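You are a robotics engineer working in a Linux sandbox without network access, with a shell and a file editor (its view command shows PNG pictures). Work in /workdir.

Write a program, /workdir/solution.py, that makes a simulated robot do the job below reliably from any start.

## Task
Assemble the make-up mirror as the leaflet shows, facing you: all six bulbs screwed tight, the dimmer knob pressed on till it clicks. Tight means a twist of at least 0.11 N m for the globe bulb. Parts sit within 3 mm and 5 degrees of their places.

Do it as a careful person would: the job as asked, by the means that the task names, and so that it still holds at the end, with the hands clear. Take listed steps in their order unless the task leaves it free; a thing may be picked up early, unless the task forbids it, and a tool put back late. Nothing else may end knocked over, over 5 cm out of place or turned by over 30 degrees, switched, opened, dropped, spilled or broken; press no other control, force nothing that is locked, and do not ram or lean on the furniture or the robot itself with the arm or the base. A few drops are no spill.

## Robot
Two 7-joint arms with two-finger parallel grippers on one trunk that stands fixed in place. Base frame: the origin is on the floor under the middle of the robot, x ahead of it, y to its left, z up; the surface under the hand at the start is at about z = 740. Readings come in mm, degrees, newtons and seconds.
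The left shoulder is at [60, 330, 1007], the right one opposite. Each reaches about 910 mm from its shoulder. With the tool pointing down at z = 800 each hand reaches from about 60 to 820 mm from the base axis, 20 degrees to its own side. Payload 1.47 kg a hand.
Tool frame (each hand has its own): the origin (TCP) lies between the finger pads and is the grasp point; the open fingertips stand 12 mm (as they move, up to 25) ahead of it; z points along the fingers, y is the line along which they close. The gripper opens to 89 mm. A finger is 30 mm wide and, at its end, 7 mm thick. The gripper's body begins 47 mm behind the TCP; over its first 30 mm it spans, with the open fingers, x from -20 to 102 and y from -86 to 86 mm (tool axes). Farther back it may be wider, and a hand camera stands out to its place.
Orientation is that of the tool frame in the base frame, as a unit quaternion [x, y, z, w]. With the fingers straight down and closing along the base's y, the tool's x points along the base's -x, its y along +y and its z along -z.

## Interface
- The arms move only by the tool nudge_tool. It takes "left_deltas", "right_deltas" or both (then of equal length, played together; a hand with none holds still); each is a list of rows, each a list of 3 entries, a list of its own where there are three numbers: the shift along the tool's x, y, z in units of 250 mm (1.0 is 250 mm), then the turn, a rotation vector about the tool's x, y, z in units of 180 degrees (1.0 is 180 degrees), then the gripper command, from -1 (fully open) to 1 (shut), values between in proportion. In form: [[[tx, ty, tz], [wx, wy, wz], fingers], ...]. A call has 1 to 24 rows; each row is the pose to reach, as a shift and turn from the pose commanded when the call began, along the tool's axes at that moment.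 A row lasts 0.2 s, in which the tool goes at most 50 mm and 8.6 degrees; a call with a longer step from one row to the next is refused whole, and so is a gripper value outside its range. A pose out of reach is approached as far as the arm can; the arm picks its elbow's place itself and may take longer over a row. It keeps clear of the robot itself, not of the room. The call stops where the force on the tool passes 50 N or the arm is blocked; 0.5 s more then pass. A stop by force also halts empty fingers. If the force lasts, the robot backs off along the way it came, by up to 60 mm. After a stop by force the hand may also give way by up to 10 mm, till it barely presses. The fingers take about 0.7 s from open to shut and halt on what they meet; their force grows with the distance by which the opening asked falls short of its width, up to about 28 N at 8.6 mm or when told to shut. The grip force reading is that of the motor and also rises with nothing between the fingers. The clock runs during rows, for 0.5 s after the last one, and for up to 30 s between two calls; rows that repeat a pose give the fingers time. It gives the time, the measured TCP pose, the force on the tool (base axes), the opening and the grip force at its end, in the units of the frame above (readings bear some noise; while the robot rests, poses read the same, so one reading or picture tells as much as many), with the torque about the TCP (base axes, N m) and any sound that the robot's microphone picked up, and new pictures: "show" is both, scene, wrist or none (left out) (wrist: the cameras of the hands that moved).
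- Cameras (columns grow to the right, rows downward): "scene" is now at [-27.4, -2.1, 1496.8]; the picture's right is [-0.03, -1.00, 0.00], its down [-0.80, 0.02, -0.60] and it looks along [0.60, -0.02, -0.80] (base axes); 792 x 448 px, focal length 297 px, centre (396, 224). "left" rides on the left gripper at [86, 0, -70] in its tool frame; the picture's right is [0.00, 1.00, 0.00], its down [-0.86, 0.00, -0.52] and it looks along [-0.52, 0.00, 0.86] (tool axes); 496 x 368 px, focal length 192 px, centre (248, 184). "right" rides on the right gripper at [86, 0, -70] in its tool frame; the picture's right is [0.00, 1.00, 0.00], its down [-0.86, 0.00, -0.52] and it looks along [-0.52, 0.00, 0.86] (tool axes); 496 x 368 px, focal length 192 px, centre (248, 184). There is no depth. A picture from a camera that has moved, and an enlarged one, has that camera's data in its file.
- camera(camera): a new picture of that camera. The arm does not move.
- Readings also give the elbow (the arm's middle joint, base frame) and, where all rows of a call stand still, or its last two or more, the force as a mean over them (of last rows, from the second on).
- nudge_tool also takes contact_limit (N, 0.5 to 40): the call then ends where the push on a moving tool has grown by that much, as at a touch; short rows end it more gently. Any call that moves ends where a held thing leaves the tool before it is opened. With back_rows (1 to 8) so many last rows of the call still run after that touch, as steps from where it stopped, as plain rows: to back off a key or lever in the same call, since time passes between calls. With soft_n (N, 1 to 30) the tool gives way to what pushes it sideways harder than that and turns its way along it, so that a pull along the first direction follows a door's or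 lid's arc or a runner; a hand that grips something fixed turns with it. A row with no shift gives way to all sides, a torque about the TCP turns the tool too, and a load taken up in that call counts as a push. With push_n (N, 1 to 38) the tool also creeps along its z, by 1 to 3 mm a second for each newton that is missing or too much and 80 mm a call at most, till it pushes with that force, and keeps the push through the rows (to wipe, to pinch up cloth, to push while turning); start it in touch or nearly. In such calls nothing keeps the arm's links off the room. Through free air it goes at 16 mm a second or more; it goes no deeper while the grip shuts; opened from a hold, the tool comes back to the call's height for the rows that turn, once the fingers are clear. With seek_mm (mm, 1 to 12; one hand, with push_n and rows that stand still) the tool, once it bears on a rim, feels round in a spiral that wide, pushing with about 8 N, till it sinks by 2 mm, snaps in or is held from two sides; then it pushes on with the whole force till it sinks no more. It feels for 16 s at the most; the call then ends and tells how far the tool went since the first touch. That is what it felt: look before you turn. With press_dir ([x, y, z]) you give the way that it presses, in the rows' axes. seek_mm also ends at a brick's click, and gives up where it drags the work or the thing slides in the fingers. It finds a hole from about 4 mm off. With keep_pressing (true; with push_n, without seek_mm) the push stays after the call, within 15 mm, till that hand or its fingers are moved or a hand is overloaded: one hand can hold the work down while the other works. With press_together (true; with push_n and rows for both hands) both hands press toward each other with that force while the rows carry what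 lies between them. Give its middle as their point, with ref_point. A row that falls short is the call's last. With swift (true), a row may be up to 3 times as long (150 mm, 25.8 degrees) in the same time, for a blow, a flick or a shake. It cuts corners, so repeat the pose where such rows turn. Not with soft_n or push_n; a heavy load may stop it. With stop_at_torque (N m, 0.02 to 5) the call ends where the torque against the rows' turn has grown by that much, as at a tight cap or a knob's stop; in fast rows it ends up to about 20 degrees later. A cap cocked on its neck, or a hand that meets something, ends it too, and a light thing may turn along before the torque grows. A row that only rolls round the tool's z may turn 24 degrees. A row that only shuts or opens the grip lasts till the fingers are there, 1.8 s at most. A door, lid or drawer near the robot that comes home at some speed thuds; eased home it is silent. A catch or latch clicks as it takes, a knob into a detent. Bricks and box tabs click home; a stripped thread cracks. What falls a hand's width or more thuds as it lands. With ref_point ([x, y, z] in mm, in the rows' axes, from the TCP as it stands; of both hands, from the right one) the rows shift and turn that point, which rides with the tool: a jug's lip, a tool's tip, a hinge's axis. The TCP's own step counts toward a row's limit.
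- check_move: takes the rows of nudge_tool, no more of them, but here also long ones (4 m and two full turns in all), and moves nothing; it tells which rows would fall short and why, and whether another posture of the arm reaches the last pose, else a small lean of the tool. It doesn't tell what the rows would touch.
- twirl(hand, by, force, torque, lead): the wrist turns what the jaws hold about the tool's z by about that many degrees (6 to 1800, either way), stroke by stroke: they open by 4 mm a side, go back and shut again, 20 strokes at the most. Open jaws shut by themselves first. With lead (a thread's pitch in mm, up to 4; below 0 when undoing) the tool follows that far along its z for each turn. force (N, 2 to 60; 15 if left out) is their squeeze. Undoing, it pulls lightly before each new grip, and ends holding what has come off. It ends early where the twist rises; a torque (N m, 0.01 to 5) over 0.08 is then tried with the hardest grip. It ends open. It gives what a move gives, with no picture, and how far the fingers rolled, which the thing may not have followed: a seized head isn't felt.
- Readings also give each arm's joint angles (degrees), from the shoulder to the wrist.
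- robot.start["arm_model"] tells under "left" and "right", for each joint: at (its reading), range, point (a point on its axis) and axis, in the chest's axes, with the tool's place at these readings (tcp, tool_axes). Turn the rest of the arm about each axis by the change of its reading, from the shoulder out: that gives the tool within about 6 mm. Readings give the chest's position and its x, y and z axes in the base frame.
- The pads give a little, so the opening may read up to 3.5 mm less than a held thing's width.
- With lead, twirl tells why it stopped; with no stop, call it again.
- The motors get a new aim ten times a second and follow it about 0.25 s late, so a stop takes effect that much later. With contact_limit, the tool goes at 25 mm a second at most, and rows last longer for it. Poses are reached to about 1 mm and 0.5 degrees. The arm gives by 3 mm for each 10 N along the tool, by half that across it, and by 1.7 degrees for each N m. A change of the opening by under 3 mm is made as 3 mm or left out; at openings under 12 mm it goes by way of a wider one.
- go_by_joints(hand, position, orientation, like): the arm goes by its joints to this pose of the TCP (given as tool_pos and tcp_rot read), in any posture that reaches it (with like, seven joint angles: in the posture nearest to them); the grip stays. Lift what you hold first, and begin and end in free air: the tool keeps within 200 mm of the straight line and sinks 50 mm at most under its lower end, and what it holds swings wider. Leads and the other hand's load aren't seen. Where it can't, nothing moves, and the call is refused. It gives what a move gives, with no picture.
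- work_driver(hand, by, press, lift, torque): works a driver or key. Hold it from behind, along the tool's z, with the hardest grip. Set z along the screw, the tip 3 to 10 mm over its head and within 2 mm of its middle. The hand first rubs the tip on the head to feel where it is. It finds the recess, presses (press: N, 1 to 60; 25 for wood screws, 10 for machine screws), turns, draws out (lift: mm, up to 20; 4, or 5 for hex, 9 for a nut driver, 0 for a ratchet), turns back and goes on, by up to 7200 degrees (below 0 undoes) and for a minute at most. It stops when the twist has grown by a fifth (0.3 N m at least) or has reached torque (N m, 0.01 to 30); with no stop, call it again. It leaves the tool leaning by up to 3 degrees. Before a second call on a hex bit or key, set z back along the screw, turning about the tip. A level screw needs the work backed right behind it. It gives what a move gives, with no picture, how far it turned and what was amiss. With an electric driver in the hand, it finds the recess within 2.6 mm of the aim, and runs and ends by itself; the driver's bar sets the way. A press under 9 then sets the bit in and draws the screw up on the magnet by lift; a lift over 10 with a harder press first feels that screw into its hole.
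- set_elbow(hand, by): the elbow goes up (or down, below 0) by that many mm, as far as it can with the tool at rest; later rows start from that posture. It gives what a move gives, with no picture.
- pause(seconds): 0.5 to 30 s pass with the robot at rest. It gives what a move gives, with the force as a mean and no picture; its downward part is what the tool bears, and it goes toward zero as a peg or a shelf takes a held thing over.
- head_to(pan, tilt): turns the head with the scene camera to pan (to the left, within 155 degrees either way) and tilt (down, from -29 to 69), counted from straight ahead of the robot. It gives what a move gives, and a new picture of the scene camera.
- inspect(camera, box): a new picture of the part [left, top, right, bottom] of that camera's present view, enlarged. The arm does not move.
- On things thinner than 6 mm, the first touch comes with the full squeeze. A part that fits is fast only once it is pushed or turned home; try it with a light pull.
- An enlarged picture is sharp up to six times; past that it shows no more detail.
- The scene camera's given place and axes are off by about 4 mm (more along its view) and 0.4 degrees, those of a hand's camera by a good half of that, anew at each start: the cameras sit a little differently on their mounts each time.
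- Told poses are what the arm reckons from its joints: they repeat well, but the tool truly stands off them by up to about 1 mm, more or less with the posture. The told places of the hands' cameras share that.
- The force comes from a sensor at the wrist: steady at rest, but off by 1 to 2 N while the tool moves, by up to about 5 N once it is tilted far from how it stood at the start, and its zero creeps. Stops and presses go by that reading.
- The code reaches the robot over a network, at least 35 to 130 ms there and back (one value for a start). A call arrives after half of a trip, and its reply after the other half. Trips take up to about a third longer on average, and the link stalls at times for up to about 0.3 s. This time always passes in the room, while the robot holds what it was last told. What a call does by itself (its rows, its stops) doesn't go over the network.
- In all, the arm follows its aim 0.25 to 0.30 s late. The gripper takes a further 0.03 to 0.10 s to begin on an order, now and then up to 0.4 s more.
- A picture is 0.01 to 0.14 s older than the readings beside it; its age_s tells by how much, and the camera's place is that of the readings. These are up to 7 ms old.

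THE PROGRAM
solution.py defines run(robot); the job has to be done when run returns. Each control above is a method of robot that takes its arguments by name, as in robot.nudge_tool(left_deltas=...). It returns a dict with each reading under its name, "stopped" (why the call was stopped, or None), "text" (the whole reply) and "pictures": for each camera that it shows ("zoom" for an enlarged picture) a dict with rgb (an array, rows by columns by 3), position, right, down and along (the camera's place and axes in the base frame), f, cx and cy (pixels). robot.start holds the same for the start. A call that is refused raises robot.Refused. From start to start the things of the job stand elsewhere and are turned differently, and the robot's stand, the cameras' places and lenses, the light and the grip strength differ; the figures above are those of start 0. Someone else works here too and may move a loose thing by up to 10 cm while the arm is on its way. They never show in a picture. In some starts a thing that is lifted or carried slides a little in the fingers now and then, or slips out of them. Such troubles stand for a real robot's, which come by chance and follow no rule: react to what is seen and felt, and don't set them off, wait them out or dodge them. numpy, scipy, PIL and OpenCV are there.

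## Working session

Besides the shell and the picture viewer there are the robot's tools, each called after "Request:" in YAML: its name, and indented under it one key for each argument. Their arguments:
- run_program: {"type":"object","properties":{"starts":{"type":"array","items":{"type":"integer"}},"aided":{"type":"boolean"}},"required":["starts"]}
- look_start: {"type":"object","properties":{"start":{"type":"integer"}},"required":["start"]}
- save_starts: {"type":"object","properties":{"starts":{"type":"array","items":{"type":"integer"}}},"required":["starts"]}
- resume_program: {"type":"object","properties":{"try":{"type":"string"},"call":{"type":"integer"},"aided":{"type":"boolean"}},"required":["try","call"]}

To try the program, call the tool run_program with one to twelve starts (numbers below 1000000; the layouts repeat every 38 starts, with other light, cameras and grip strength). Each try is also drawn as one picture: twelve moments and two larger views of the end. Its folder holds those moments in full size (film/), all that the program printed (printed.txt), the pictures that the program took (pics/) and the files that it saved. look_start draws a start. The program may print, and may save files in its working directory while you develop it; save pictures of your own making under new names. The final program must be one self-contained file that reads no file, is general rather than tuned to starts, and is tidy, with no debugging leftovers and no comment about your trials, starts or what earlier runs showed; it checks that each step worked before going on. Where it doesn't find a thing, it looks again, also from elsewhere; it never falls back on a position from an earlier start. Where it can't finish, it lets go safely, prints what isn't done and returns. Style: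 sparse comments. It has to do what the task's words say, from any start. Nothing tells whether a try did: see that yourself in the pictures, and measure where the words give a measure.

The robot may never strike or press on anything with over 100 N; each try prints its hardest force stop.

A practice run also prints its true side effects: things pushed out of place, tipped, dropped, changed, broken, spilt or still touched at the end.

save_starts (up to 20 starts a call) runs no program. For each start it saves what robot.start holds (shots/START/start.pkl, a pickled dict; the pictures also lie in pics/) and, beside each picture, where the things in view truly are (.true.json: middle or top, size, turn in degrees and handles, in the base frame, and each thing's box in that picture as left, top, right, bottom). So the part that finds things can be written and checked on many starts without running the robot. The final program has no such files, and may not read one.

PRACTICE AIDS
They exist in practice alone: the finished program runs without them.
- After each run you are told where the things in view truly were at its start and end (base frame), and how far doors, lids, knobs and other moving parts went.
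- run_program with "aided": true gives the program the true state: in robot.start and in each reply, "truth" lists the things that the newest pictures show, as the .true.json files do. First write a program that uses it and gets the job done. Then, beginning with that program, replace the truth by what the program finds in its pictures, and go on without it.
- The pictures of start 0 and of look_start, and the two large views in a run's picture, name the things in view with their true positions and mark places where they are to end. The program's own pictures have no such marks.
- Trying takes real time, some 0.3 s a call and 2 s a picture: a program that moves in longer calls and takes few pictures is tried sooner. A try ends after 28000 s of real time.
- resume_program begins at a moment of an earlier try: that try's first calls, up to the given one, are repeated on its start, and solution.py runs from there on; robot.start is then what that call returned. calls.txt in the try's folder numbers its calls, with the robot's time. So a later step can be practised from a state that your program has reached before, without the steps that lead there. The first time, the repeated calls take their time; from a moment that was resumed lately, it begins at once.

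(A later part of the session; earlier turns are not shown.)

```bash
cd /workdir; cat src/e_find.py src/f_bench.py
```

```text
# ---------------------------------------------------------------- finding things

def best(found):
    return max(found, key=lambda f: f[0], default=(0, None))


def spun(point, yaws, anchor=(0, 0, 0)):
    return [shift(point) @ turn(Z, yaw) @ shift(np.negative(anchor)) for yaw in yaws]


def within(T, half, points):
    return (np.abs(apply(inv(T), points)[..., :2]) < half).all(-1)


def level(point, z):
    return np.array([point[0], point[1], z])


def settle(picture, outline, T, yaw=2):
    """Refines the pose of something that stands level at a known height."""
    return fit([picture], outline, T, (5, 5, .3, .05, .05, yaw), 4)


def find_table(picture):
    """The middle of the table's front edge."""
    return best(match(picture, table_outline, [shift(x, y, TABLE)], 30, 6)
                for x in range(120, 481, 60) for y in range(-240, 241, 60))[1][:3, 3]


def find_cloth(picture, centre, reach):
    """Boxes round large pink heaps."""
    points, layers, seen = picture.from_above(level(centre, TABLE + 20), reach, 8)
    pink = layers @ np.float32(PINK)
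    count, labels = cv2.connectedComponents(((pink > np.median(pink[seen]) + .45) & seen).astype('u1'))
    heaps = [points[labels == i] for i in range(1, count) if (labels == i).sum() > 130]
    return [(shift((h.min(0) + h.max(0)) / 2), (*np.ptp(h, axis=0)[:2] / 2, 50), 0) for h in heaps]


def find_frame(picture, centre, reach):
    spots = blobs(picture, GOLD, 9, level(centre, FRAME_REST + 19), reach + 120, 20)
    layout, guesses = SOCKETS * [1, 1, 0], []
    for a in spots:
        for b in spots[np.abs(norm(spots - a) - 90) < 8]:
            yaw = np.degrees(np.arctan2(*(a - b)[1::-1])) - 90
            for socket in layout[:4]:
                T = spun(level(a, FRAME_REST), [yaw], socket)[0]
                misses = norm(apply(T, layout)[:, None, :2] - spots[:, :2]).min(1)
                guesses.append((np.exp(-(misses / 10) ** 2).sum(), T))
    score, T = best(match(picture, frame_outline, [T @ turn(Z, a) for a in (-2, 0, 2)], 8)
                    for _, T in sorted(guesses, key=lambda g: -g[0])[:6])
    if T is None:
        return score, T
    T = settle(picture, frame_outline, T)[1]
    return score, best((match(picture, tongue_outline, [F], 2)[0], F) for F in (T, T @ turn(Z, 180)))[1]


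def find_foot(picture, centre, reach, free):
    spots = [p for p in blobs(picture, GOLD, 20, level(centre, TABLE + 42), reach + 30, 12) if free(p)][:4]
    score, T = best(match(picture, foot_outline, spun(p, range(0, 360, 10), SLOT - 12 * Z), 16, 4) for p in spots)
    if T is None:
        return score, T
    score, T = match(picture, foot_outline, [T @ turn(Z, a) for a in range(-8, 9, 2)], 8)
    return score, settle(picture, foot_outline, T)[1]


def find_boards(picture, centre, reach, free):
    found = []
    for p in [p for p in blobs(picture, DARK, 60, level(centre, BOARD_TOP), reach, 12) if free(p)][:5]:
        score, T = match(picture, board_outline, spun(p, range(-90, 90, 6)), 60, 6)
        score, T = match(picture, board_outline, [T @ turn(Z, a) for a in range(-4, 5, 2)], 8)
        if score > .4:
            found.append((score, settle(picture, board_outline, T)[1]))
    return distinct(found, 140)[:2]


def holders_on(picture, board):
    """The three holders' mouths, whichever way round the board lies."""
    def score(places):
        return sum(match(picture, holder_outline, [shift(p)], 2, 1)[0] for p in places)
    return max((apply(board, HOLDERS * [a, b, 1]) for a in (1, -1) for b in (1, -1)), key=score)


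def find_leaflet(picture, centre, reach):
    score, T = best(match(picture, leaflet_outline, spun(level(centre, TABLE) + (x, y, 0), range(-24, 25, 4)), 48, 8)
                    for x in range(0, reach, 100) for y in range(-reach, reach + 1, 100))
    return match(picture, leaflet_outline, [T @ turn(Z, a) for a in range(-4, 5)], 16)


def find_round(picture, outline, kind, radius, top, centre, reach, free):
    spots = [p for p in blobs(picture, kind, radius, level(centre, top - 3), reach, 16) if free(p)][:6]
    cell = min(2, 3 / picture.scale(centre))
    return best(match(picture, outline, [shift(level(p, top))], .7 * radius, cell) for p in spots)


def find_globes(picture, centre, reach, free):
    spots = [p for p in blobs(picture, PALE, GLOBE, level(centre, TABLE + 27), reach, 60) if free(p)]
    eye = picture.pose[:3, 3]
    found = [match(picture, globe_outline, [shift(p + unit(eye - p) * d) for d in (0, -8, 10, 22)], 14) for p in spots]
    return distinct([f for f in found if f[0] > .4], 30)


def distinct(found, apart):
    kept = []
    for score, T in sorted(found, key=lambda f: -f[0]):
        if all(norm(T[:3, 3] - K[:3, 3]) > apart for _, K in kept):
            kept.append((score, T))
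    return kept


def bulb_at(centre, axis):
    return pointing(centre, axis, np.cross(axis, (.1, .2, 1)))


def fit_globe(picture, centre):
    """Refines a globe's place: (share of its outline that fits, centre)."""
    view = pointing(centre, centre - picture.pose[:3, 3], X + .3 * Y)
    share, T = fit([picture], globe_outline, view, (4, 4, 15, 0, 0, 0), 3.5)
    return share, T[:3, 3]


def bulb_axis(views, guess=None):
    """The way from globe to base that suits these (picture, globe centre) best: (score, axis)."""
    def score(axis):
        return sum(evidence(picture, bulb_outline, bulb_at(centre, axis)) for picture, centre in views)

    def around(axis, step, n):
        T = bulb_at(np.zeros(3), axis)
        return [(T @ twist((0, 0, 0, a * step, b * step, 0)))[:3, 2] for a in range(-n, n + 1) for b in range(-n, n + 1)]

    axes = around(guess, 8, 2) if guess is not None else [
        heading(a) * np.sin(t) - Z * np.cos(t) for t in np.radians([0, 18, 36, 54, 70, 85, 100, 115, 130, 150])
        for a in np.linspace(0, 360, int(1 + 40 * np.sin(t)), endpoint=False)]
    leads = sorted(axes, key=score)[-3:]
    return best((score(a), a) for lead in leads for a in around(lead, 3, 2))


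def fit_bulb(picture, T, doubt=6):
    return fit([picture], bulb_outline, T, (2, 2, 2, doubt, doubt, 0), 2.5)


def fit_limb(picture, T, reach=8):
    """Finds a globe that lies close before the camera; its turn stays."""
    way = unit(T[:3, 3] - picture.pose[:3, 3])
    views = [pointing(T[:3, 3] + way * d, way, picture.pose[:3, 0]) for d in np.arange(-reach, reach + 1, 4)]
    view = match(picture, limb_outline, views, reach, .7)[1]
    share, view = fit([picture], limb_outline, view, (2, 2, 6, 0, 0, 0), 1.2)
    return share, pose(view[:3, 3], T[:3, :3])


def fit_held(picture, T):
    T = fit_limb(picture, T)[1]
    leans = [T @ twist((0, 0, 0, a, b, 0)) for a in np.arange(-12, 13, 1.5) for b in np.arange(-12, 13, 1.5)]
    tips = distinct([(evidence(picture, held_outline, L), L @ shift(40 * Z)) for L in leans], 2.5)[:4]
    found = [fit([picture], held_outline, L, (1, 1, 1, 3, 3, 0), 1) for L in [T] + [tip @ shift(-40 * Z) for _, tip in tips]]
    return max(found, key=lambda f: f[0] - .004 * angle(f[1][:3, 2], T[:3, 2]))


def fit_collar(picture, B):
    """Finds the socket that a bulb points into: (share of it that fits, how far the globe stands out)."""
    def collar(out):
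        return B @ shift(0, 0, out) @ turn(X, 180)
    out = max(np.arange(25, 47, .5), key=lambda out: match(picture, collar_outline(out), [collar(out)], 1, .5)[0])
    M = match(picture, collar_outline(out), [collar(out)], 2, .5)[1]
    share, M = fit([picture], collar_outline(out), M, (1, 1, 2, 0, 0, 0), 1.2)
    return share, apply(inv(B), picture.on_plane(picture.project(M[:3, 3]), B[:3, 3], B[:3, 0]))[2]


def pointer_yaw(picture, T):
    """The knob's pose, turned so that its y runs along the dark pointer."""
    yaws = np.arange(0, 360., 1)
    rays = np.array([apply(T @ turn(Z, yaw), np.outer(np.linspace(4.5, 10, 8), Y)) for yaw in yaws])
    light = picture.at(picture.project(rays))[..., 0].mean(1)
    dark = np.maximum(0, (np.median(light) + light.min()) / 2 - light)
    first = yaws[light.argmin()]
    off = wrap(yaws - first)
    return T @ turn(Z, first + np.average(off, weights=dark * (np.abs(off) < 20) + 1e-9))


def fit_foot(picture, T):
    return settle(picture, foot_outline, T)


def fit_dish(picture, T):
    return fit([picture], dish_outline, T, (3, 3, 1.5, 3, 3, 0), 4)


def fit_knob(picture, T):
    share, T = fit([picture], knob_outline, T, (3, 3, 1, 1.5, 1.5, 0), 3.5)
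    return share, pointer_yaw(picture, T)


# ---------------------------------------------------------------- the bench

ROUND = {'knob': (knob_outline, np.add(GOLD, (.4, 0, 0)), 13, 18), 'dish': (dish_outline, PINK, 28, 26)}


def leaning(point, tilt, toward, roll):
    """A pose at a point whose z points down, leaning toward a heading."""
    return shift(point) @ turn(Z, toward) @ turn(Y, 180 - tilt) @ turn(Z, roll)


class Bench:
    """The robot at its table: what stands where, and the ways to look, take and put."""

    def __init__(self, robot):
        self.robot, self.state, self.room = robot, robot.start, Room()
        self.left, self.right = self.arms = Arm(self, 'left'), Arm(self, 'right')
        self.left.other, self.right.other = self.right, self.left
        self.scene = self.table = None
        self.places, self.fitted, self.seen, self.count = {}, set(), set(), 0

    def call(self, name, **arguments):
        self.state = {**self.state, **getattr(self.robot, name)(**arguments)}
        return self.state

    def note(self, name, T):
        self.places[name] = T
        self.room.things[name] = [(T @ S, half, r) for S, half, r in SHAPES[name.split()[0]]]

    def add(self, kind, T):
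        self.count += 1
        self.note(f'{kind} {self.count}', T)
        return f'{kind} {self.count}'

    def forget(self, *names):
        for name in names:
            self.places.pop(name, None)
            self.room.things.pop(name, None)

    def loose(self, kind):
        return [name for name in self.places if name.startswith(kind) and name not in self.fitted]

    def spot(self, name):
        return self.places[name][:3, 3]

    def arms_by(self, point):
        return self.arms if point[1] > self.table[1] else self.arms[::-1]

    def free(self, point, *names):
        """Whether a point lies over the table and not over the large things."""
        areas = {'frame': (shift(0, 0, 0), (96, 118)), 'foot': (shift(0, 0, 0), (98, 55)), 'leaflet': (shift(300, 0, 0), (305, 240))}
        return (abs(point[1] - self.table[1]) < TABLE_HALF - 15 and point[0] > self.table[0] - 40 and
                not any(within(self.places[n] @ S, half, point) for n, (S, half) in areas.items()
                        if n in self.places and n not in names and self.places[n][2, 2] > .9))

    def floor(self, point):
        on_board = any(within(self.places[name], (110, 75), point) for name in self.loose('board'))
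        return BOARD_TOP if on_board else TABLE

    # -- the scene camera

    def find_walls(self):
        self.call('head_to', pan=0, tilt=52)
        self.scene = Camera(self, 'scene', lambda: np.eye(4))
        self.table = find_table(Picture(self.scene.lens, self.scene))
        x, y = self.table[:2]
        self.room.things['walls'] = [(shift(0, y - TABLE_HALF - 485, 1000), (2000, 500, 2000), 0),
                                     (shift(x + TABLE_DEPTH + 470, 0, 1000), (500, 2000, 2000), 0),
                                     (shift(x + 660, y + TABLE_HALF + 485, 1000), (500, 500, 2000), 0)]

    def survey(self):
        """Draws both arms back and notes everything that isn't fitted yet."""
        for arm in self.arms:
            arm.park()
        centre, reach = self.table + (330, 0, 0), 700
        picture = self.scene.overview([self.table + (x, y, 0) for x in (-30, 680) for y in (-570, 570)])
        if 'leaflet' not in self.places:
            self.room.things['cloth'] = find_cloth(picture, centre, reach)
            score, T = find_leaflet(picture, centre, 400)
            if score > .6:
                self.note('leaflet', T)
        if 'frame' not in self.fitted:
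            score, T = find_frame(picture, centre, reach)
            if score > .5:
                self.note('frame', T)
                self.note('rest', self.places.get('rest', T))
            else:
                self.forget('frame')
        if 'frame' not in self.fitted:
            score, T = find_foot(picture, centre, reach, lambda p: self.free(p, 'foot'))
            self.note('foot', T) if score > .5 else self.forget('foot')
        rest = self.places.get('rest', shift(0, 0, 0)) @ shift(0, -35, 0)
        boards = find_boards(picture, centre, reach, lambda p: self.free(p) and not within(rest, (105, 165), p))
        self.forget(*self.loose('board'), *self.loose('holder'), *self.loose('bulb'))
        for _, T in boards:
            self.add('board', T)
            for mouth in holders_on(picture, T):
                self.add('holder', shift(mouth))
        for name in ROUND:
            if name not in self.fitted and not self.note_round(name, picture, centre, reach):
                self.forget(name)
        self.note_globes(picture, centre, reach)

    def note_round(self, name, picture, centre, reach):
        outline, kind, radius, height = ROUND[name]
        score, T = find_round(picture, outline, kind, radius, BOARD_TOP + height, centre, reach, self.free)
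        if score < .6:
            return False
        T = shift(picture.on_plane(picture.project(T[:3, 3]), (self.floor(T[:3, 3]) + height) * Z))
        self.note(name, settle(picture, outline, T, 0)[1])
        return True

    def note_globes(self, picture, centre, reach):
        for score, T in find_globes(picture, centre, reach, self.free):
            point = T[:3, 3]
            if any(norm(picture.project(self.spot(n)) - picture.project(point)) < 15 * picture.scale(point)
                   for n in self.fitted if n.startswith('bulb')):
                continue
            if score < .75 and fit_globe(self.scene.look(point, 30), point)[0] < .5:
                continue
            standing = picture.on_plane(picture.project(point), (BOARD_TOP + BULB_TIP) * Z)
            if all(norm((standing - self.spot(h))[:2]) > 7 for h in self.loose('holder')):
                standing = picture.on_plane(picture.project(point), (self.floor(point) + GLOBE) * Z)
            self.add('bulb', bulb_at(standing, -Z))

    # -- the hand cameras

    def calibrate(self, arm):
        """Finds how a hand's camera sits, from three views of the frame with the wrist rolled."""
        F = self.places['frame']
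        middle = apply(F, 25 * Z)
        toward = yaw_of(pointing(middle, Z, middle - arm.chain.points[1]))
        views = [(tilt / 10, [leaning(middle, tilt, toward, roll + sense * d) @ shift(0, 0, -215) for d in (0, 100, 200)])
                 for tilt in (0, 15, 30) for roll in range(0, 360, 60) for sense in (1, -1)]
        views = [(cost + arm.strain(poses[0]), poses) for cost, poses in views]
        pictures = []
        first, second, _ = views[arm.reach(views)][1]
        for _ in range(3):
            if pictures:
                arm.roll(rotvec(inv(first) @ second)[2])
            pictures.append(arm.camera.look(apply(F, SOCKETS), 35))
        score, F = find_frame(pictures[0], middle, 110)
        arm.camera.mount = np.zeros(6)
        share = 0
        if score > .4:
            share, F = fit(pictures, frame_outline, F, (8, 8, .3, .1, .1, 2), 8, mount=(2.5, 2.5, 5, .25, .25, .25))
        if share < .65:
            arm.camera.mount = np.zeros(6)
            raise Trouble(f'the {arm.side} camera does not see the frame well')
        self.note('frame', F)

    def hover(self, arm, point, distance=250, away=None):
        """Brings the hand's camera over a point."""
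        toward = yaw_of(pointing(point, Z, point - arm.chain.points[1])) if away is None else away
        views = [(tilt / 12, leaning(point, tilt, toward, roll) @ shift(0, 0, -distance) @ inv(arm.camera.offset))
                 for tilt in ((0, 15, 30) if away is None else (20, 30)) for roll in range(0, 360, 30)]
        arm.reach([(cost + arm.strain(T), [T]) for cost, T in views])

    def look_round(self, arm, point, away=None, reach=125):
        """Looks down on a point and notes anew the loose things near it."""
        self.hover(arm, point, away=away)
        picture = arm.camera.look(point, reach + 25)
        for name in self.loose('board'):
            if norm(self.spot(name) - point) < reach + 110:
                self.check_board(name, picture)
        for name in ROUND:
            if name in self.loose(name) and norm(self.spot(name) - point) < reach:
                self.note_round(name, picture, self.spot(name), 110)
        known = {name: self.places[name] for name in self.loose('bulb')}
        self.forget(*[name for name, T in known.items() if norm((T[:3, 3] - point)[:2]) < reach - 30])
        for score, T in find_globes(picture, point, reach, self.free):
            share, centre = fit_globe(picture, T[:3, 3])
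            if share < .5 or not -6 < centre[2] - TABLE - GLOBE < 60:
                continue
            close = arm.camera.look(centre, 48)
            centre = fit_globe(close, centre)[1]
            T = bulb_at(centre, -Z)
            if not self.holder_under(centre):
                T = fit_bulb(close, bulb_at(centre, bulb_axis([(close, centre)])[1]))[1]
            same = [name for name, K in known.items() if norm(K[:3, 3] - centre) < 30]
            name = same[0] if same else self.add('bulb', T)
            self.note(name, T)
            if angle(close.eye(T), Z) < 135 or self.holder_under(centre):
                self.seen.add(name)
        return picture

    def check_board(self, name, picture):
        """Follows a board, with its holders, to where a picture shows it."""
        board = self.places[name]
        holders = [h for h in self.loose('holder') if within(board, (110, 75), self.spot(h))]
        mouths = [apply(inv(board), self.spot(h)) for h in holders]

        def outline(eye):
            return np.vstack([board_outline(eye)] + [holder_outline(eye) + np.r_[m, np.zeros(9)] for m in mouths])

        score, T = match(picture, outline, [board @ turn(Z, a) for a in range(-3, 4)], 10)
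        if score > .25:
            T = settle(picture, outline, T)[1]
            self.note(name, T)
            for holder, mouth in zip(holders, mouths):
                self.note(holder, shift(apply(T, mouth)))

    def holder_under(self, centre):
        near = [h for h in self.loose('holder') if norm(self.spot(h) + (BULB_TIP - 13) * Z - centre) < 9]
        return near[0] if near else None

    # -- taking and putting

    def roomy(self, poses, width, back=(0, 12, 25, 45, 70), skip=()):
        """The least gap that the hand keeps on its way along its z to each of these poses."""
        lanes = np.asarray(poses)[:, None] @ np.array([shift(0, 0, -b) for b in back])
        return self.room.hand_clearance(lanes, hand_balls(width), skip).min(1)

    def take(self, arm, name, grasps, size, refit, view=48, square=False):
        """Grips a thing by the best of (cost, grasp in its own frame, poses it is to pass); gives that one's index."""
        width, T = size + 11, self.places[name]
        poses = T @ np.array([grasp[1] for grasp in grasps])
        gaps = self.roomy(poses, width)
        costs = arm.strain(poses) + np.where(gaps > .5, np.maximum(0, 4 - gaps), np.inf)
        index = arm.reach([(c + cost, [P @ shift(0, 0, -70), P] + [S @ G for S in then or [shift(0, 0, 55) @ T]])
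                           for c, P, (cost, G, then) in zip(costs, poses, grasps)], width=width)
        share, found = refit(arm.camera.look(T[:3, 3], view), T)
        if share < .45 or norm(found[:3, 3] - T[:3, 3]) > 10:
            raise Trouble(f'the {name.split()[0]} is not where it was')
        self.note(name, found)
        moved = found @ inv(T)
        P = (moved if square else shift(found[:3, 3] - T[:3, 3]) @ turn(Z, rotvec(moved)[2], T[:3, 3])) @ poses[index]
        arm.move(P @ shift(0, 0, -32))
        if arm.move(P, step=5, settle=1, contact_limit=5):
            raise Trouble(f'the fingers met something by the {name.split()[0]}')
        if abs(arm.grip(0) - size + 1.5) > 4:
            arm.grip(width)
            raise Trouble(f'the fingers missed the {name.split()[0]}')
        arm.held, arm.grasp = name, inv(found) @ arm.pose
        self.forget(name)
        return index

    def lift(self, arm):
        arm.move(shift(0, 0, 15) @ arm.pose, shift(0, 0, 55) @ arm.pose, step=20, settle=1)

    def check_hold(self, arm, size, refit, *also):
        """Looks how the held thing sits in the fingers."""
        picture = arm.camera.look([arm.load[:3, 3], *also], size / 2 + (12 if also else 28))
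        share, T = refit(picture, arm.load)
        if abs(arm.opening - size + 1.5) > 5:
            raise Slipped(f'the {arm.held.split()[0]} left the fingers')
        if share > .35:
            arm.grasp = inv(T) @ arm.pose
        return picture

    def release(self, arm, width, back=65):
        name, T = arm.held, arm.load
        arm.grip(width)
        arm.held = None
        self.note(name, T)
        arm.move(arm.pose @ shift(0, 0, -back), step=25)
```

```bash
cd /workdir; cat src/g_job.py src/h_foot.py src/i_frame.py
```

```text
# ---------------------------------------------------------------- the job

# How far ahead of the TCP a globe's centre is held: from the side, and end on.
GLOBE_DEPTH, END_DEPTH = 14, 8
# How far a globe's centre stands out from the socket's mouth.
LOOSE, TIGHT = 37.8, 29.5
# The thread's lead in mm a degree, the degrees for which it surely runs free, and the twist to reach in N m.
LEAD, FREE_TURNS, TWIST = 2.25 / 360, 760, .16


def lit(k):
    """The name of the bulb in a socket."""
    return f'bulb in socket {k}'


def facing(T, out, roll):
    """A pose on a thing's z axis that points back at it."""
    return T @ pointing(out * Z, -Z, Y) @ turn(Z, roll)


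class Job(Bench):

    def prepare(self):
        self.find_walls()
        self.survey()
        for arm in self.arms:
            if 'frame' not in self.places:
                self.search('frame')
            self.calibrate(arm)
            arm.park()
        F = self.places['frame']
        picture = self.scene.look(apply(F, SOCKETS), 35)
        fit([picture], frame_outline, F, (.3, .3, .3, .05, .05, .1), 12, mount=(4, 4, 8, .4, .4, .4))
        self.forget('leaflet', 'rest')
        self.calibrated = True
        self.survey()

    # -- bulbs into the holders

    def lying(self):
        return [name for name in self.loose('bulb') if not self.holder_under(self.spot(name))]

    def stand_bulbs(self, chosen):
        """Stands the chosen bulbs in the holders, where the hand can take them end on."""
        waiting, arm = set(), None
        for _ in range(20):
            names = [name for name in chosen() if name not in waiting]
            if not names:
                return
            name = min(names, key=lambda n: (self.arms_by(self.spot(n))[0] is not arm, n not in self.seen, self.spot(n)[0]))
            arm = self.arms_by(self.spot(name))[0]
            arm.other.park()
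            point = self.spot(name)
            for away in (None, 90 * arm.sign, 180):
                if name in self.places and name not in self.seen:
                    self.look_round(arm, point, away)
            if name in chosen():
                waiting = set() if self.stand_bulb(arm, name) else waiting | {name}

    def crowding(self, point):
        """Whether a bulb here would hinder the taking of the knob or the dish."""
        return any(norm((self.spot(name) - point)[:2]) < ROUND[name][2] + 48 for name in ROUND if name in self.loose(name))

    def bulb_places(self, arm, name):
        """(cost, pose) of a bulb stood in a free holder or laid on a free spot."""
        body = as_balls(SHAPES['bulb'])
        places = []
        for holder in self.loose('holder'):
            T = bulb_at(self.spot(holder) + (BULB_TIP - 13) * Z, -Z)
            if self.room.hand_clearance(T, body, (name, holder, *self.loose('board'))) > 2 and not self.crowding(T[:3, 3]):
                places += [(8 * (self.arms_by(T[:3, 3])[0] is not arm), T @ turn(Z, roll)) for roll in range(0, 360, 30)]
        spots = [self.table + (x, arm.sign * y, 0) for x in range(90, 400, 30) for y in range(210, 500, 30)]
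        gaps = self.room.clearance(np.array(spots)[:, None] + 10 * Z, 0, (name, 'table'))
        for i in np.argsort(-np.minimum(gaps, 90) + .05 * norm(np.array(spots) - (450, 330 * arm.sign, TABLE)))[:1]:
            places += [(25, leaning(spots[i] + (GLOBE + .5) * Z, 69, toward, roll))
                       for toward in (-45, 0, 45) for roll in range(0, 360, 30) if gaps[i] > 55]
        return places

    def place_costs(self, arm, name, places, grasps):
        poses = np.array([T for _, T in places])[None] @ np.array(grasps)[:, None]
        cost = np.array([c for c, _ in places]) + arm.strain(poses)
        ok = np.isfinite(cost) & (poses[..., 2, 2] < -.2) & (np.abs(poses[..., 2, 1]) < .55)
        gaps = np.full(cost.shape, -1.)
        gaps[ok] = self.roomy(poses[ok], 51, (0, 30, 65), (name,)) if ok.any() else []
        return cost + np.where(gaps > 1.5, np.maximum(0, 5 - gaps), np.inf)

    def stand_bulb(self, arm, name):
        B = self.places[name]
        base = yaw_of(pointing(B[:3, 3], Z, B[:3, 2] + 1e-6 * X))
        poses = np.array([leaning(B[:3, 3], tilt, base + toward, roll - toward) @ shift(0, 0, -GLOBE_DEPTH)
                          for tilt in (0, 15, 30, 42, 54) for toward in ((0, 30, -30, 60, -60, 90, -90, 180) if tilt else (0,))
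                          for roll in (0, 15, -15, 30, -30, 180, 165, 195, 150, 210)])
        grasps = inv(B) @ poses
        grasps = grasps[(np.abs(grasps[:, 2, 1]) < .52) & (self.roomy(poses, 51) > .5) & np.isfinite(arm.strain(poses))]
        places = self.bulb_places(arm, name)
        if not len(grasps) or not places:
            return False
        axis = grasps[:, 2, :3]
        costs = self.place_costs(arm, name, places, grasps).min(1) + 8 * np.abs(axis[:, 1]) + 5 * (axis[:, 0] < 0) - 3 * axis[:, 2]
        if not np.isfinite(costs).any():
            return False
        self.take(arm, name, [(c, G, None) for c, G in zip(costs, grasps)], 2 * GLOBE, fit_bulb)
        self.lift(arm)
        self.check_hold(arm, 2 * GLOBE, fit_bulb)
        places = self.bulb_places(arm, name)
        costs = self.place_costs(arm, name, places, [arm.grasp])[0]
        ways = [(c, [shift(0, 0, up) @ T @ arm.grasp for up in (60, 0)]) for c, (_, T) in zip(costs, places)]
        T = places[arm.reach(ways)][1]
        holder = self.holder_under(T[:3, 3])
        self.check_hold(arm, 2 * GLOBE, fit_bulb)
        arm.move(shift(0, 0, 17) @ T @ arm.grasp, step=20, settle=1)
        if not holder:
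            arm.move(T @ arm.grasp, step=2, settle=1, contact_limit=2.5)
        elif arm.insert(T, -Z, 6) > 5:
            raise Trouble('a bulb does not go into its holder')
        self.release(arm, 51)
        self.note(name, T)
        if not holder:
            self.seen.discard(name)
        return True

    # -- 1: the foot

    def foot_goal(self):
        """A clear place near the robot where the foot, with the frame in it, faces the robot."""
        rest = self.spot('rest')
        poses = np.array([flat(rest[0] + x, self.table[1] + y, TABLE, -90) for x in range(150, 330, 5) for y in range(-90, 91, 10)])
        frame = as_balls([(FRAME_SEAT @ S, half, r) for S, half, r in SHAPES['frame'][:1]])
        gaps = self.room.hand_clearance(poses, np.vstack([as_balls(SHAPES['foot']), frame]), ('foot', 'table', *self.lying()))
        x, y = poses[:, 0, 3], poses[:, 1, 3]
        cost = x / 8 + np.abs(y) / 60 + np.abs(y - self.table[1]) ** 2 / 2500 + np.maximum(0, 13 - gaps) * 2
        return poses[np.argmin(cost)]

    def foot_path(self, A, B):
        """A cost and poses that carry the foot from A to B, as low as can be."""
        body, swing = as_balls(SHAPES['foot']), wrap(yaw_of(B) - yaw_of(A))
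        middle = (A[:3, 3] + B[:3, 3]) / 2
        turning = sorted((middle + (x, y, 0) for x in range(-30, 91, 20) for y in range(-90, 91, 30)),
                         key=lambda p: norm(p - A[:3, 3]) + norm(p - B[:3, 3]))
        for height in (9, 24, 80):
            up = shift(0, 0, height)
            for point in [None] + turning:
                turns = [] if point is None else [flat(*point, yaw_of(A) + swing * s) for s in (0, .5, 1)]
                path = [up @ T for T in (A, *turns, B)]
                gaps = self.room.hand_clearance(path[:1] + between(path, 15, 6), body, ('foot', 'table'))
                ramp = np.arange(len(gaps)) * 1.5 - .5
                if (gaps > np.minimum(7, np.minimum(gaps[0] + ramp, gaps[-1] + ramp[::-1]))).all():
                    return height / 4 + len(gaps) / 10, path + [B]
        return np.inf, [B]

    def foot_moves(self, arm, A, goal):
        """(cost, grasp, path) for carrying the foot to its goal or a part of the way."""
        body, swing = as_balls(SHAPES['foot']), wrap(yaw_of(goal) - yaw_of(A))
        ends = [(0, goal)]
        for share in (.7, .5, .3, 0):
            stops = np.array([shift(x, y, 0) @ goal @ turn(Z, (share - 1) * swing) for x in range(0, 91, 10) for y in range(-60, 61, 20)])
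            stops = stops[self.room.hand_clearance(stops, body, ('foot', 'table')) > 10]
            ends += [(15 + abs(swing) * (1 - share) / 8, B) for B in stops[np.argsort(norm(stops[:, :3, 3] - goal[:3, 3]))[:1]]
                     if abs(swing) * share > 15 or norm(B[:3, 3] - A[:3, 3]) > 30]
        moves = []
        for base, B in ends:
            cost, path = self.foot_path(A, B)
            for tilt, toward, roll in [(t, d, r) for t in (0, 12, 24, 36, 46) for d in (0, 180)[:2 if t else 1] for r in (0, 180)]:
                G = leaning(SLOT - (15 - tilt / 9) * Z, tilt, toward, roll) @ shift(0, 0, -12)
                moves.append((base + cost + tilt / 15 + arm.strain(np.array(path) @ G).max(), G, path))
        return moves

    def look_at_foot(self, arm, local=(0, 0, 20)):
        point = apply(self.places['foot'], local)
        self.hover(arm, point, 230)
        picture = arm.camera.look(point, 140)
        score, T = match(picture, foot_outline, [self.places['foot'] @ turn(Z, a) for a in range(-6, 7, 2)], 12)
        share, T = fit_foot(picture, T)
        if share < .5:
            raise Trouble('the foot is not where it was')
        self.note('foot', T)
        return T

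    def turn_foot(self):
        goal, body = self.foot_goal(), as_balls(SHAPES['foot'])

        def in_the_way():
            poses = [self.places['foot'], goal]
            return [name for name in self.lying() if self.room.hand_clearance(poses, body, set(self.room.things) - {name}).min() < 25]

        self.stand_bulbs(in_the_way)
        goal = self.foot_goal()
        for _ in range(5):
            A = self.places['foot']
            if abs(wrap(yaw_of(A) + 90)) < 2 and norm(A[:3, 3] - goal[:3, 3]) < 12:
                return
            moves = {arm: self.foot_moves(arm, A, goal) for arm in self.arms}
            arm = min(self.arms, key=lambda a: min(m[0] + a.strain(A @ m[1]) for m in moves[a]))
            arm.other.park()
            path = moves[arm][self.take(arm, 'foot', moves[arm], 33.5, fit_foot, 105)][2]
            arm.move(shift(0, 0, path[0][2, 3] - TABLE) @ arm.pose, step=6, settle=1)
            arm.move(*[T @ arm.grasp for T in path[1:-1]], step=15, swing=6, settle=1)
            arm.move(shift(0, 0, 8) @ path[-1] @ arm.grasp, step=20)
            arm.move(path[-1] @ arm.grasp, step=2, settle=1)
            self.release(arm, 48)
            self.note('foot', path[-1])
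            self.look_at_foot(arm)
        raise Trouble('the foot does not face the robot')

    # -- 2 and 3: the knob and the dish

    def fetch_round(self, name, seat, size, refit, depths, rolls):
        """Brings the knob or the dish over its seat on the foot; gives the arm that holds it."""
        arm = self.arms_by(self.spot(name))[0]
        arm.other.park()
        self.look_round(arm, self.spot(name))
        share, T = refit(arm.camera.look(self.spot(name), size), self.places[name])
        if share < .45:
            raise Trouble(f'the {name} is not where it was')
        self.note(name, T)
        seats = np.array([self.places['foot'] @ seat @ turn(Z, roll) for roll in rolls])
        grasps = [(tilt / 6 - depth / 3, leaning(-depth * Z, tilt, toward, roll) @ shift(0, 0, -tip_depth(size) - tilt / 4))
                  for depth in depths for tilt in (0, 14, 28) for toward in range(0, 360, 20) for roll in ((0, 180) if tilt else (0,))]

        def costs(G):
            gaps = self.roomy(seats @ G, size + 11, skip=(name,))
            return arm.strain(seats @ G) + np.where(gaps > .5, np.maximum(0, 5 - gaps), np.inf)

        grasps = [(c + costs(G).min(), G, None) for c, G in grasps]
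        for _ in range(4):
            try:
                self.take(arm, name, grasps, size, refit)
                break
            except Cramped:
                near = sorted(self.loose('bulb'), key=lambda n: norm(self.spot(n) - self.spot(name)))
                if not any(self.stand_bulb(arm, n) for n in near if self.crowding(self.spot(n))):
                    raise
        else:
            raise Cramped(f'the {name} is hemmed in')
        self.lift(arm)
        self.check_hold(arm, size, refit)
        ways = [(c, [shift(0, 0, up) @ S @ arm.grasp for up in (75, 0)]) for c, S in zip(costs(arm.grasp), seats)]
        seat = seat @ turn(Z, rolls[arm.reach(ways)])
        picture = arm.camera.look(apply(self.places['foot'] @ seat, -15 * Z), 75)
        share, T = fit_foot(picture, self.places['foot'])
        if share < .3:
            raise Trouble('the foot is not where it was')
        self.note('foot', T)
        arm.move(shift(0, 0, 28) @ T @ seat @ arm.grasp, step=20, settle=1)
        self.check_hold(arm, size, refit)
        return arm, T @ seat

    def fit_knob(self):
        arm, seat = self.fetch_round('knob', shift(SHAFT + 19 * Z), 26, fit_knob, (14.5, 12), (0,))
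        arm.camera.look(seat[:3, 3], 35)
        arm.move(shift(0, 0, 17) @ seat @ arm.grasp, step=6, settle=1)
        save(self, 'knob')
        arm.move(seat @ arm.grasp, step=1.5, settle=1, contact_limit=3)
        self.check_hold(arm, 26, fit_knob)
        for push in (5, 10, 20, 30):
            arm.press(-Z, push, 8)
            self.check_hold(arm, 26, fit_knob)
        self.release(arm, 37)
        self.fitted.add('knob')

    def fit_dish(self):
        arm, seat = self.fetch_round('dish', shift(RING + 26 * Z), 56, fit_dish, (16, 12), range(0, 360, 20))
        arm.move(shift(0, 0, 9) @ seat @ arm.grasp, step=10, settle=1)
        print('short', arm.insert(seat, -Z, 2.5, step=1.5))
        self.release(arm, 67)
        self.fitted.add('dish')
        versus(self, 'dish', seat)

    # -- 4: the frame

    def raise_frame(self, arm):
        """Takes the frame by its top edge, tips it up on its tongue, takes it deeper and lifts it."""
        F, pitch, width = self.places['frame'], 35, 48
        edge = np.array([0, 120, -9.])

        def grasp(depth, side, over=0, lean=0):
            return turn(X, lean, edge) @ pointing((0, 144 - depth, over), -Y, side * X)

        def tipped(degrees):
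            T = turn(F[:3, 0], min(degrees, 17), apply(F, (0, -100, -9))) @ F
            return turn(F[:3, 0], max(degrees - 17, 0), apply(T, TONGUE_END - 9 * Z)) @ T

        ways = [[shift(0, 0, 70) @ G @ shift(0, 0, -50), G @ shift(0, 0, -30), G, shift(0, 0, 170) @ G @ shift(0, 0, 60)]
                for G in (F @ grasp(16, side, width / 2 - 13, pitch) for side in (-1, 1))]
        gaps = [self.room.hand_clearance(between(way[:3], 15, 8), hand_balls(width), ('frame',)).min() for way in ways]
        side = (-1, 1)[arm.reach([(max(0, 8 - gap) if gap > 0 else np.inf, way) for gap, way in zip(gaps, ways)], width=width)]
        picture = arm.camera.look(apply(F, SOCKETS), 20)
        share, F = settle(picture, frame_outline, F)
        if share < .4:
            raise Trouble('the frame is not where it was')
        G = F @ grasp(16, side, width / 2 - 13, pitch)
        arm.move(G @ shift(0, 0, -30), settle=1)
        if arm.move(G, step=6, settle=1, contact_limit=6) or not 26 < arm.grip(0) < 40:
            arm.grip(width)
            raise Trouble('the fingers missed the frame')
        arm.move(*[tipped(a) @ grasp(18, side, 0, pitch - a) for a in (6, 12, 17, 23, 29, pitch)], step=15, settle=1)
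        arm.grip(26)
        arm.move(arm.pose @ shift(0, 0, 36), step=10, settle=1)
        if not 14 < arm.grip(0) < 24:
            raise Trouble('the frame left the fingers')
        arm.held, arm.grasp = 'frame', grasp(54, side)
        self.forget('frame')
        arm.move(shift(0, 0, 90) @ arm.pose, step=15, settle=1)

    def see_frame(self, camera, T, doubt=(6, 6, 6, 3, 3, 3)):
        picture = camera.look(apply(T, [*SOCKETS, TONGUE_END]), 30)
        guess = match(picture, frame_outline, [T @ turn(Z, a) for a in range(-8, 9)], 20)[1]
        return best(fit([picture], frame_outline, G, doubt, 4) for G in (T, guess))

    def hand_over(self, giver):
        """The other hand takes the upright frame by its side."""
        taker = giver.other
        places = [pose((x, self.table[1] / 2 + y * giver.sign, z), np.array([-Y, Z, -X]).T)
                  for x, y, z in ((450, 20, 1020), (420, 50, 1020), (480, 0, 1040), (400, 80, 1040))]
        U = places[giver.reach([(i, [U @ giver.grasp]) for i, U in enumerate(places)], step=30)]
        giver.move(U @ giver.grasp, settle=1)
        share, U = self.see_frame(self.scene, giver.load, (3, 3, 1, 1, 1, 3))
        giver.grasp = inv(U) @ giver.pose
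        versus(self, 'frame', U, f'{share:.2f}')
        self.note('frame', U)
        grasps = [pointing((62 * giver.sign, 45, 0), -giver.sign * X, side * Y) for side in (1, -1)]
        G = U @ grasps[taker.reach([(0, [U @ G @ shift(0, 0, -100), U @ G]) for G in grasps], width=45)]
        if taker.move(G, step=6, settle=1, contact_limit=6) or not 14 < taker.grip(0) < 24:
            raise Trouble('the other hand missed the frame')
        giver.grip(50)
        giver.held, taker.held, taker.grasp = None, 'frame', inv(U) @ G
        giver.move(giver.pose @ shift(0, 0, -85), step=25)
        return taker

    def fit_frame(self):
        F = self.places['frame']
        giver = self.left if F[1, 1] > 0 else self.right
        giver.other.park()
        self.raise_frame(giver)
        arm = self.hand_over(giver)
        save(self, 'handed')
        self.insert_frame(arm)

    def insert_frame(self, arm, off=(0, 0, 0)):
        """Dips a corner of the tongue into the slot, leans it against the slot's walls, rights it and lowers it."""
        side, foot = -arm.sign, shift(off) @ self.places['foot']
        corner, nook = TONGUE_END + (23 * side, 0, 9), SLOT + (23.6 * side, -9.6, 0)

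        def at(inset, height, tilt):
            lean = turn(X, 12 * tilt) @ turn(Y, 5 * side * tilt) @ pose(rotation=FRAME_SEAT[:3, :3])
            return foot @ shift(nook + (-side * inset, inset, height)) @ lean @ shift(-corner) @ arm.grasp

        def felt():
            return apply(inv(foot) @ arm.load, corner) - nook

        arm.travel(at(3, 40, 0), at(3, 10, 1), at(0, -32, 0), step=25, skip=('foot',))
        arm.move(at(3, 18, 0), step=15, settle=1)
        share, T = self.see_frame(self.scene, arm.load, (3, 3, .5, .2, .2, 3))
        versus(self, 'frame', T, f'{share:.2f} {_f((inv(arm.load) @ T)[:3, 3])} {_f(rotvec(inv(arm.load) @ T), 2)}')
        arm.grasp = inv(T) @ arm.pose
        arm.move(at(3, 14, 1), at(3, 5, 1), step=12, swing=3, settle=1)
        arm.move(at(3, -4.5, 1), step=1.5, settle=1, contact_limit=2)
        depth = felt()[2]
        print('dip', felt())
        arm.move(at(-2.5, depth - .5, 1), step=2, settle=1)
        print('slid', felt())
        nook = nook + felt() * (1, 1, 0)
        arm.move(at(-.5, depth - .5, 1), at(-.5, min(depth - 1.5, -4), 0), step=8, swing=2)
        print('right', felt())
        arm.move(at(-.3, -8, 0), at(.5, -14, 0), at(.5, -35, 0), step=3, contact_limit=5)
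        print('tongue', felt())
```

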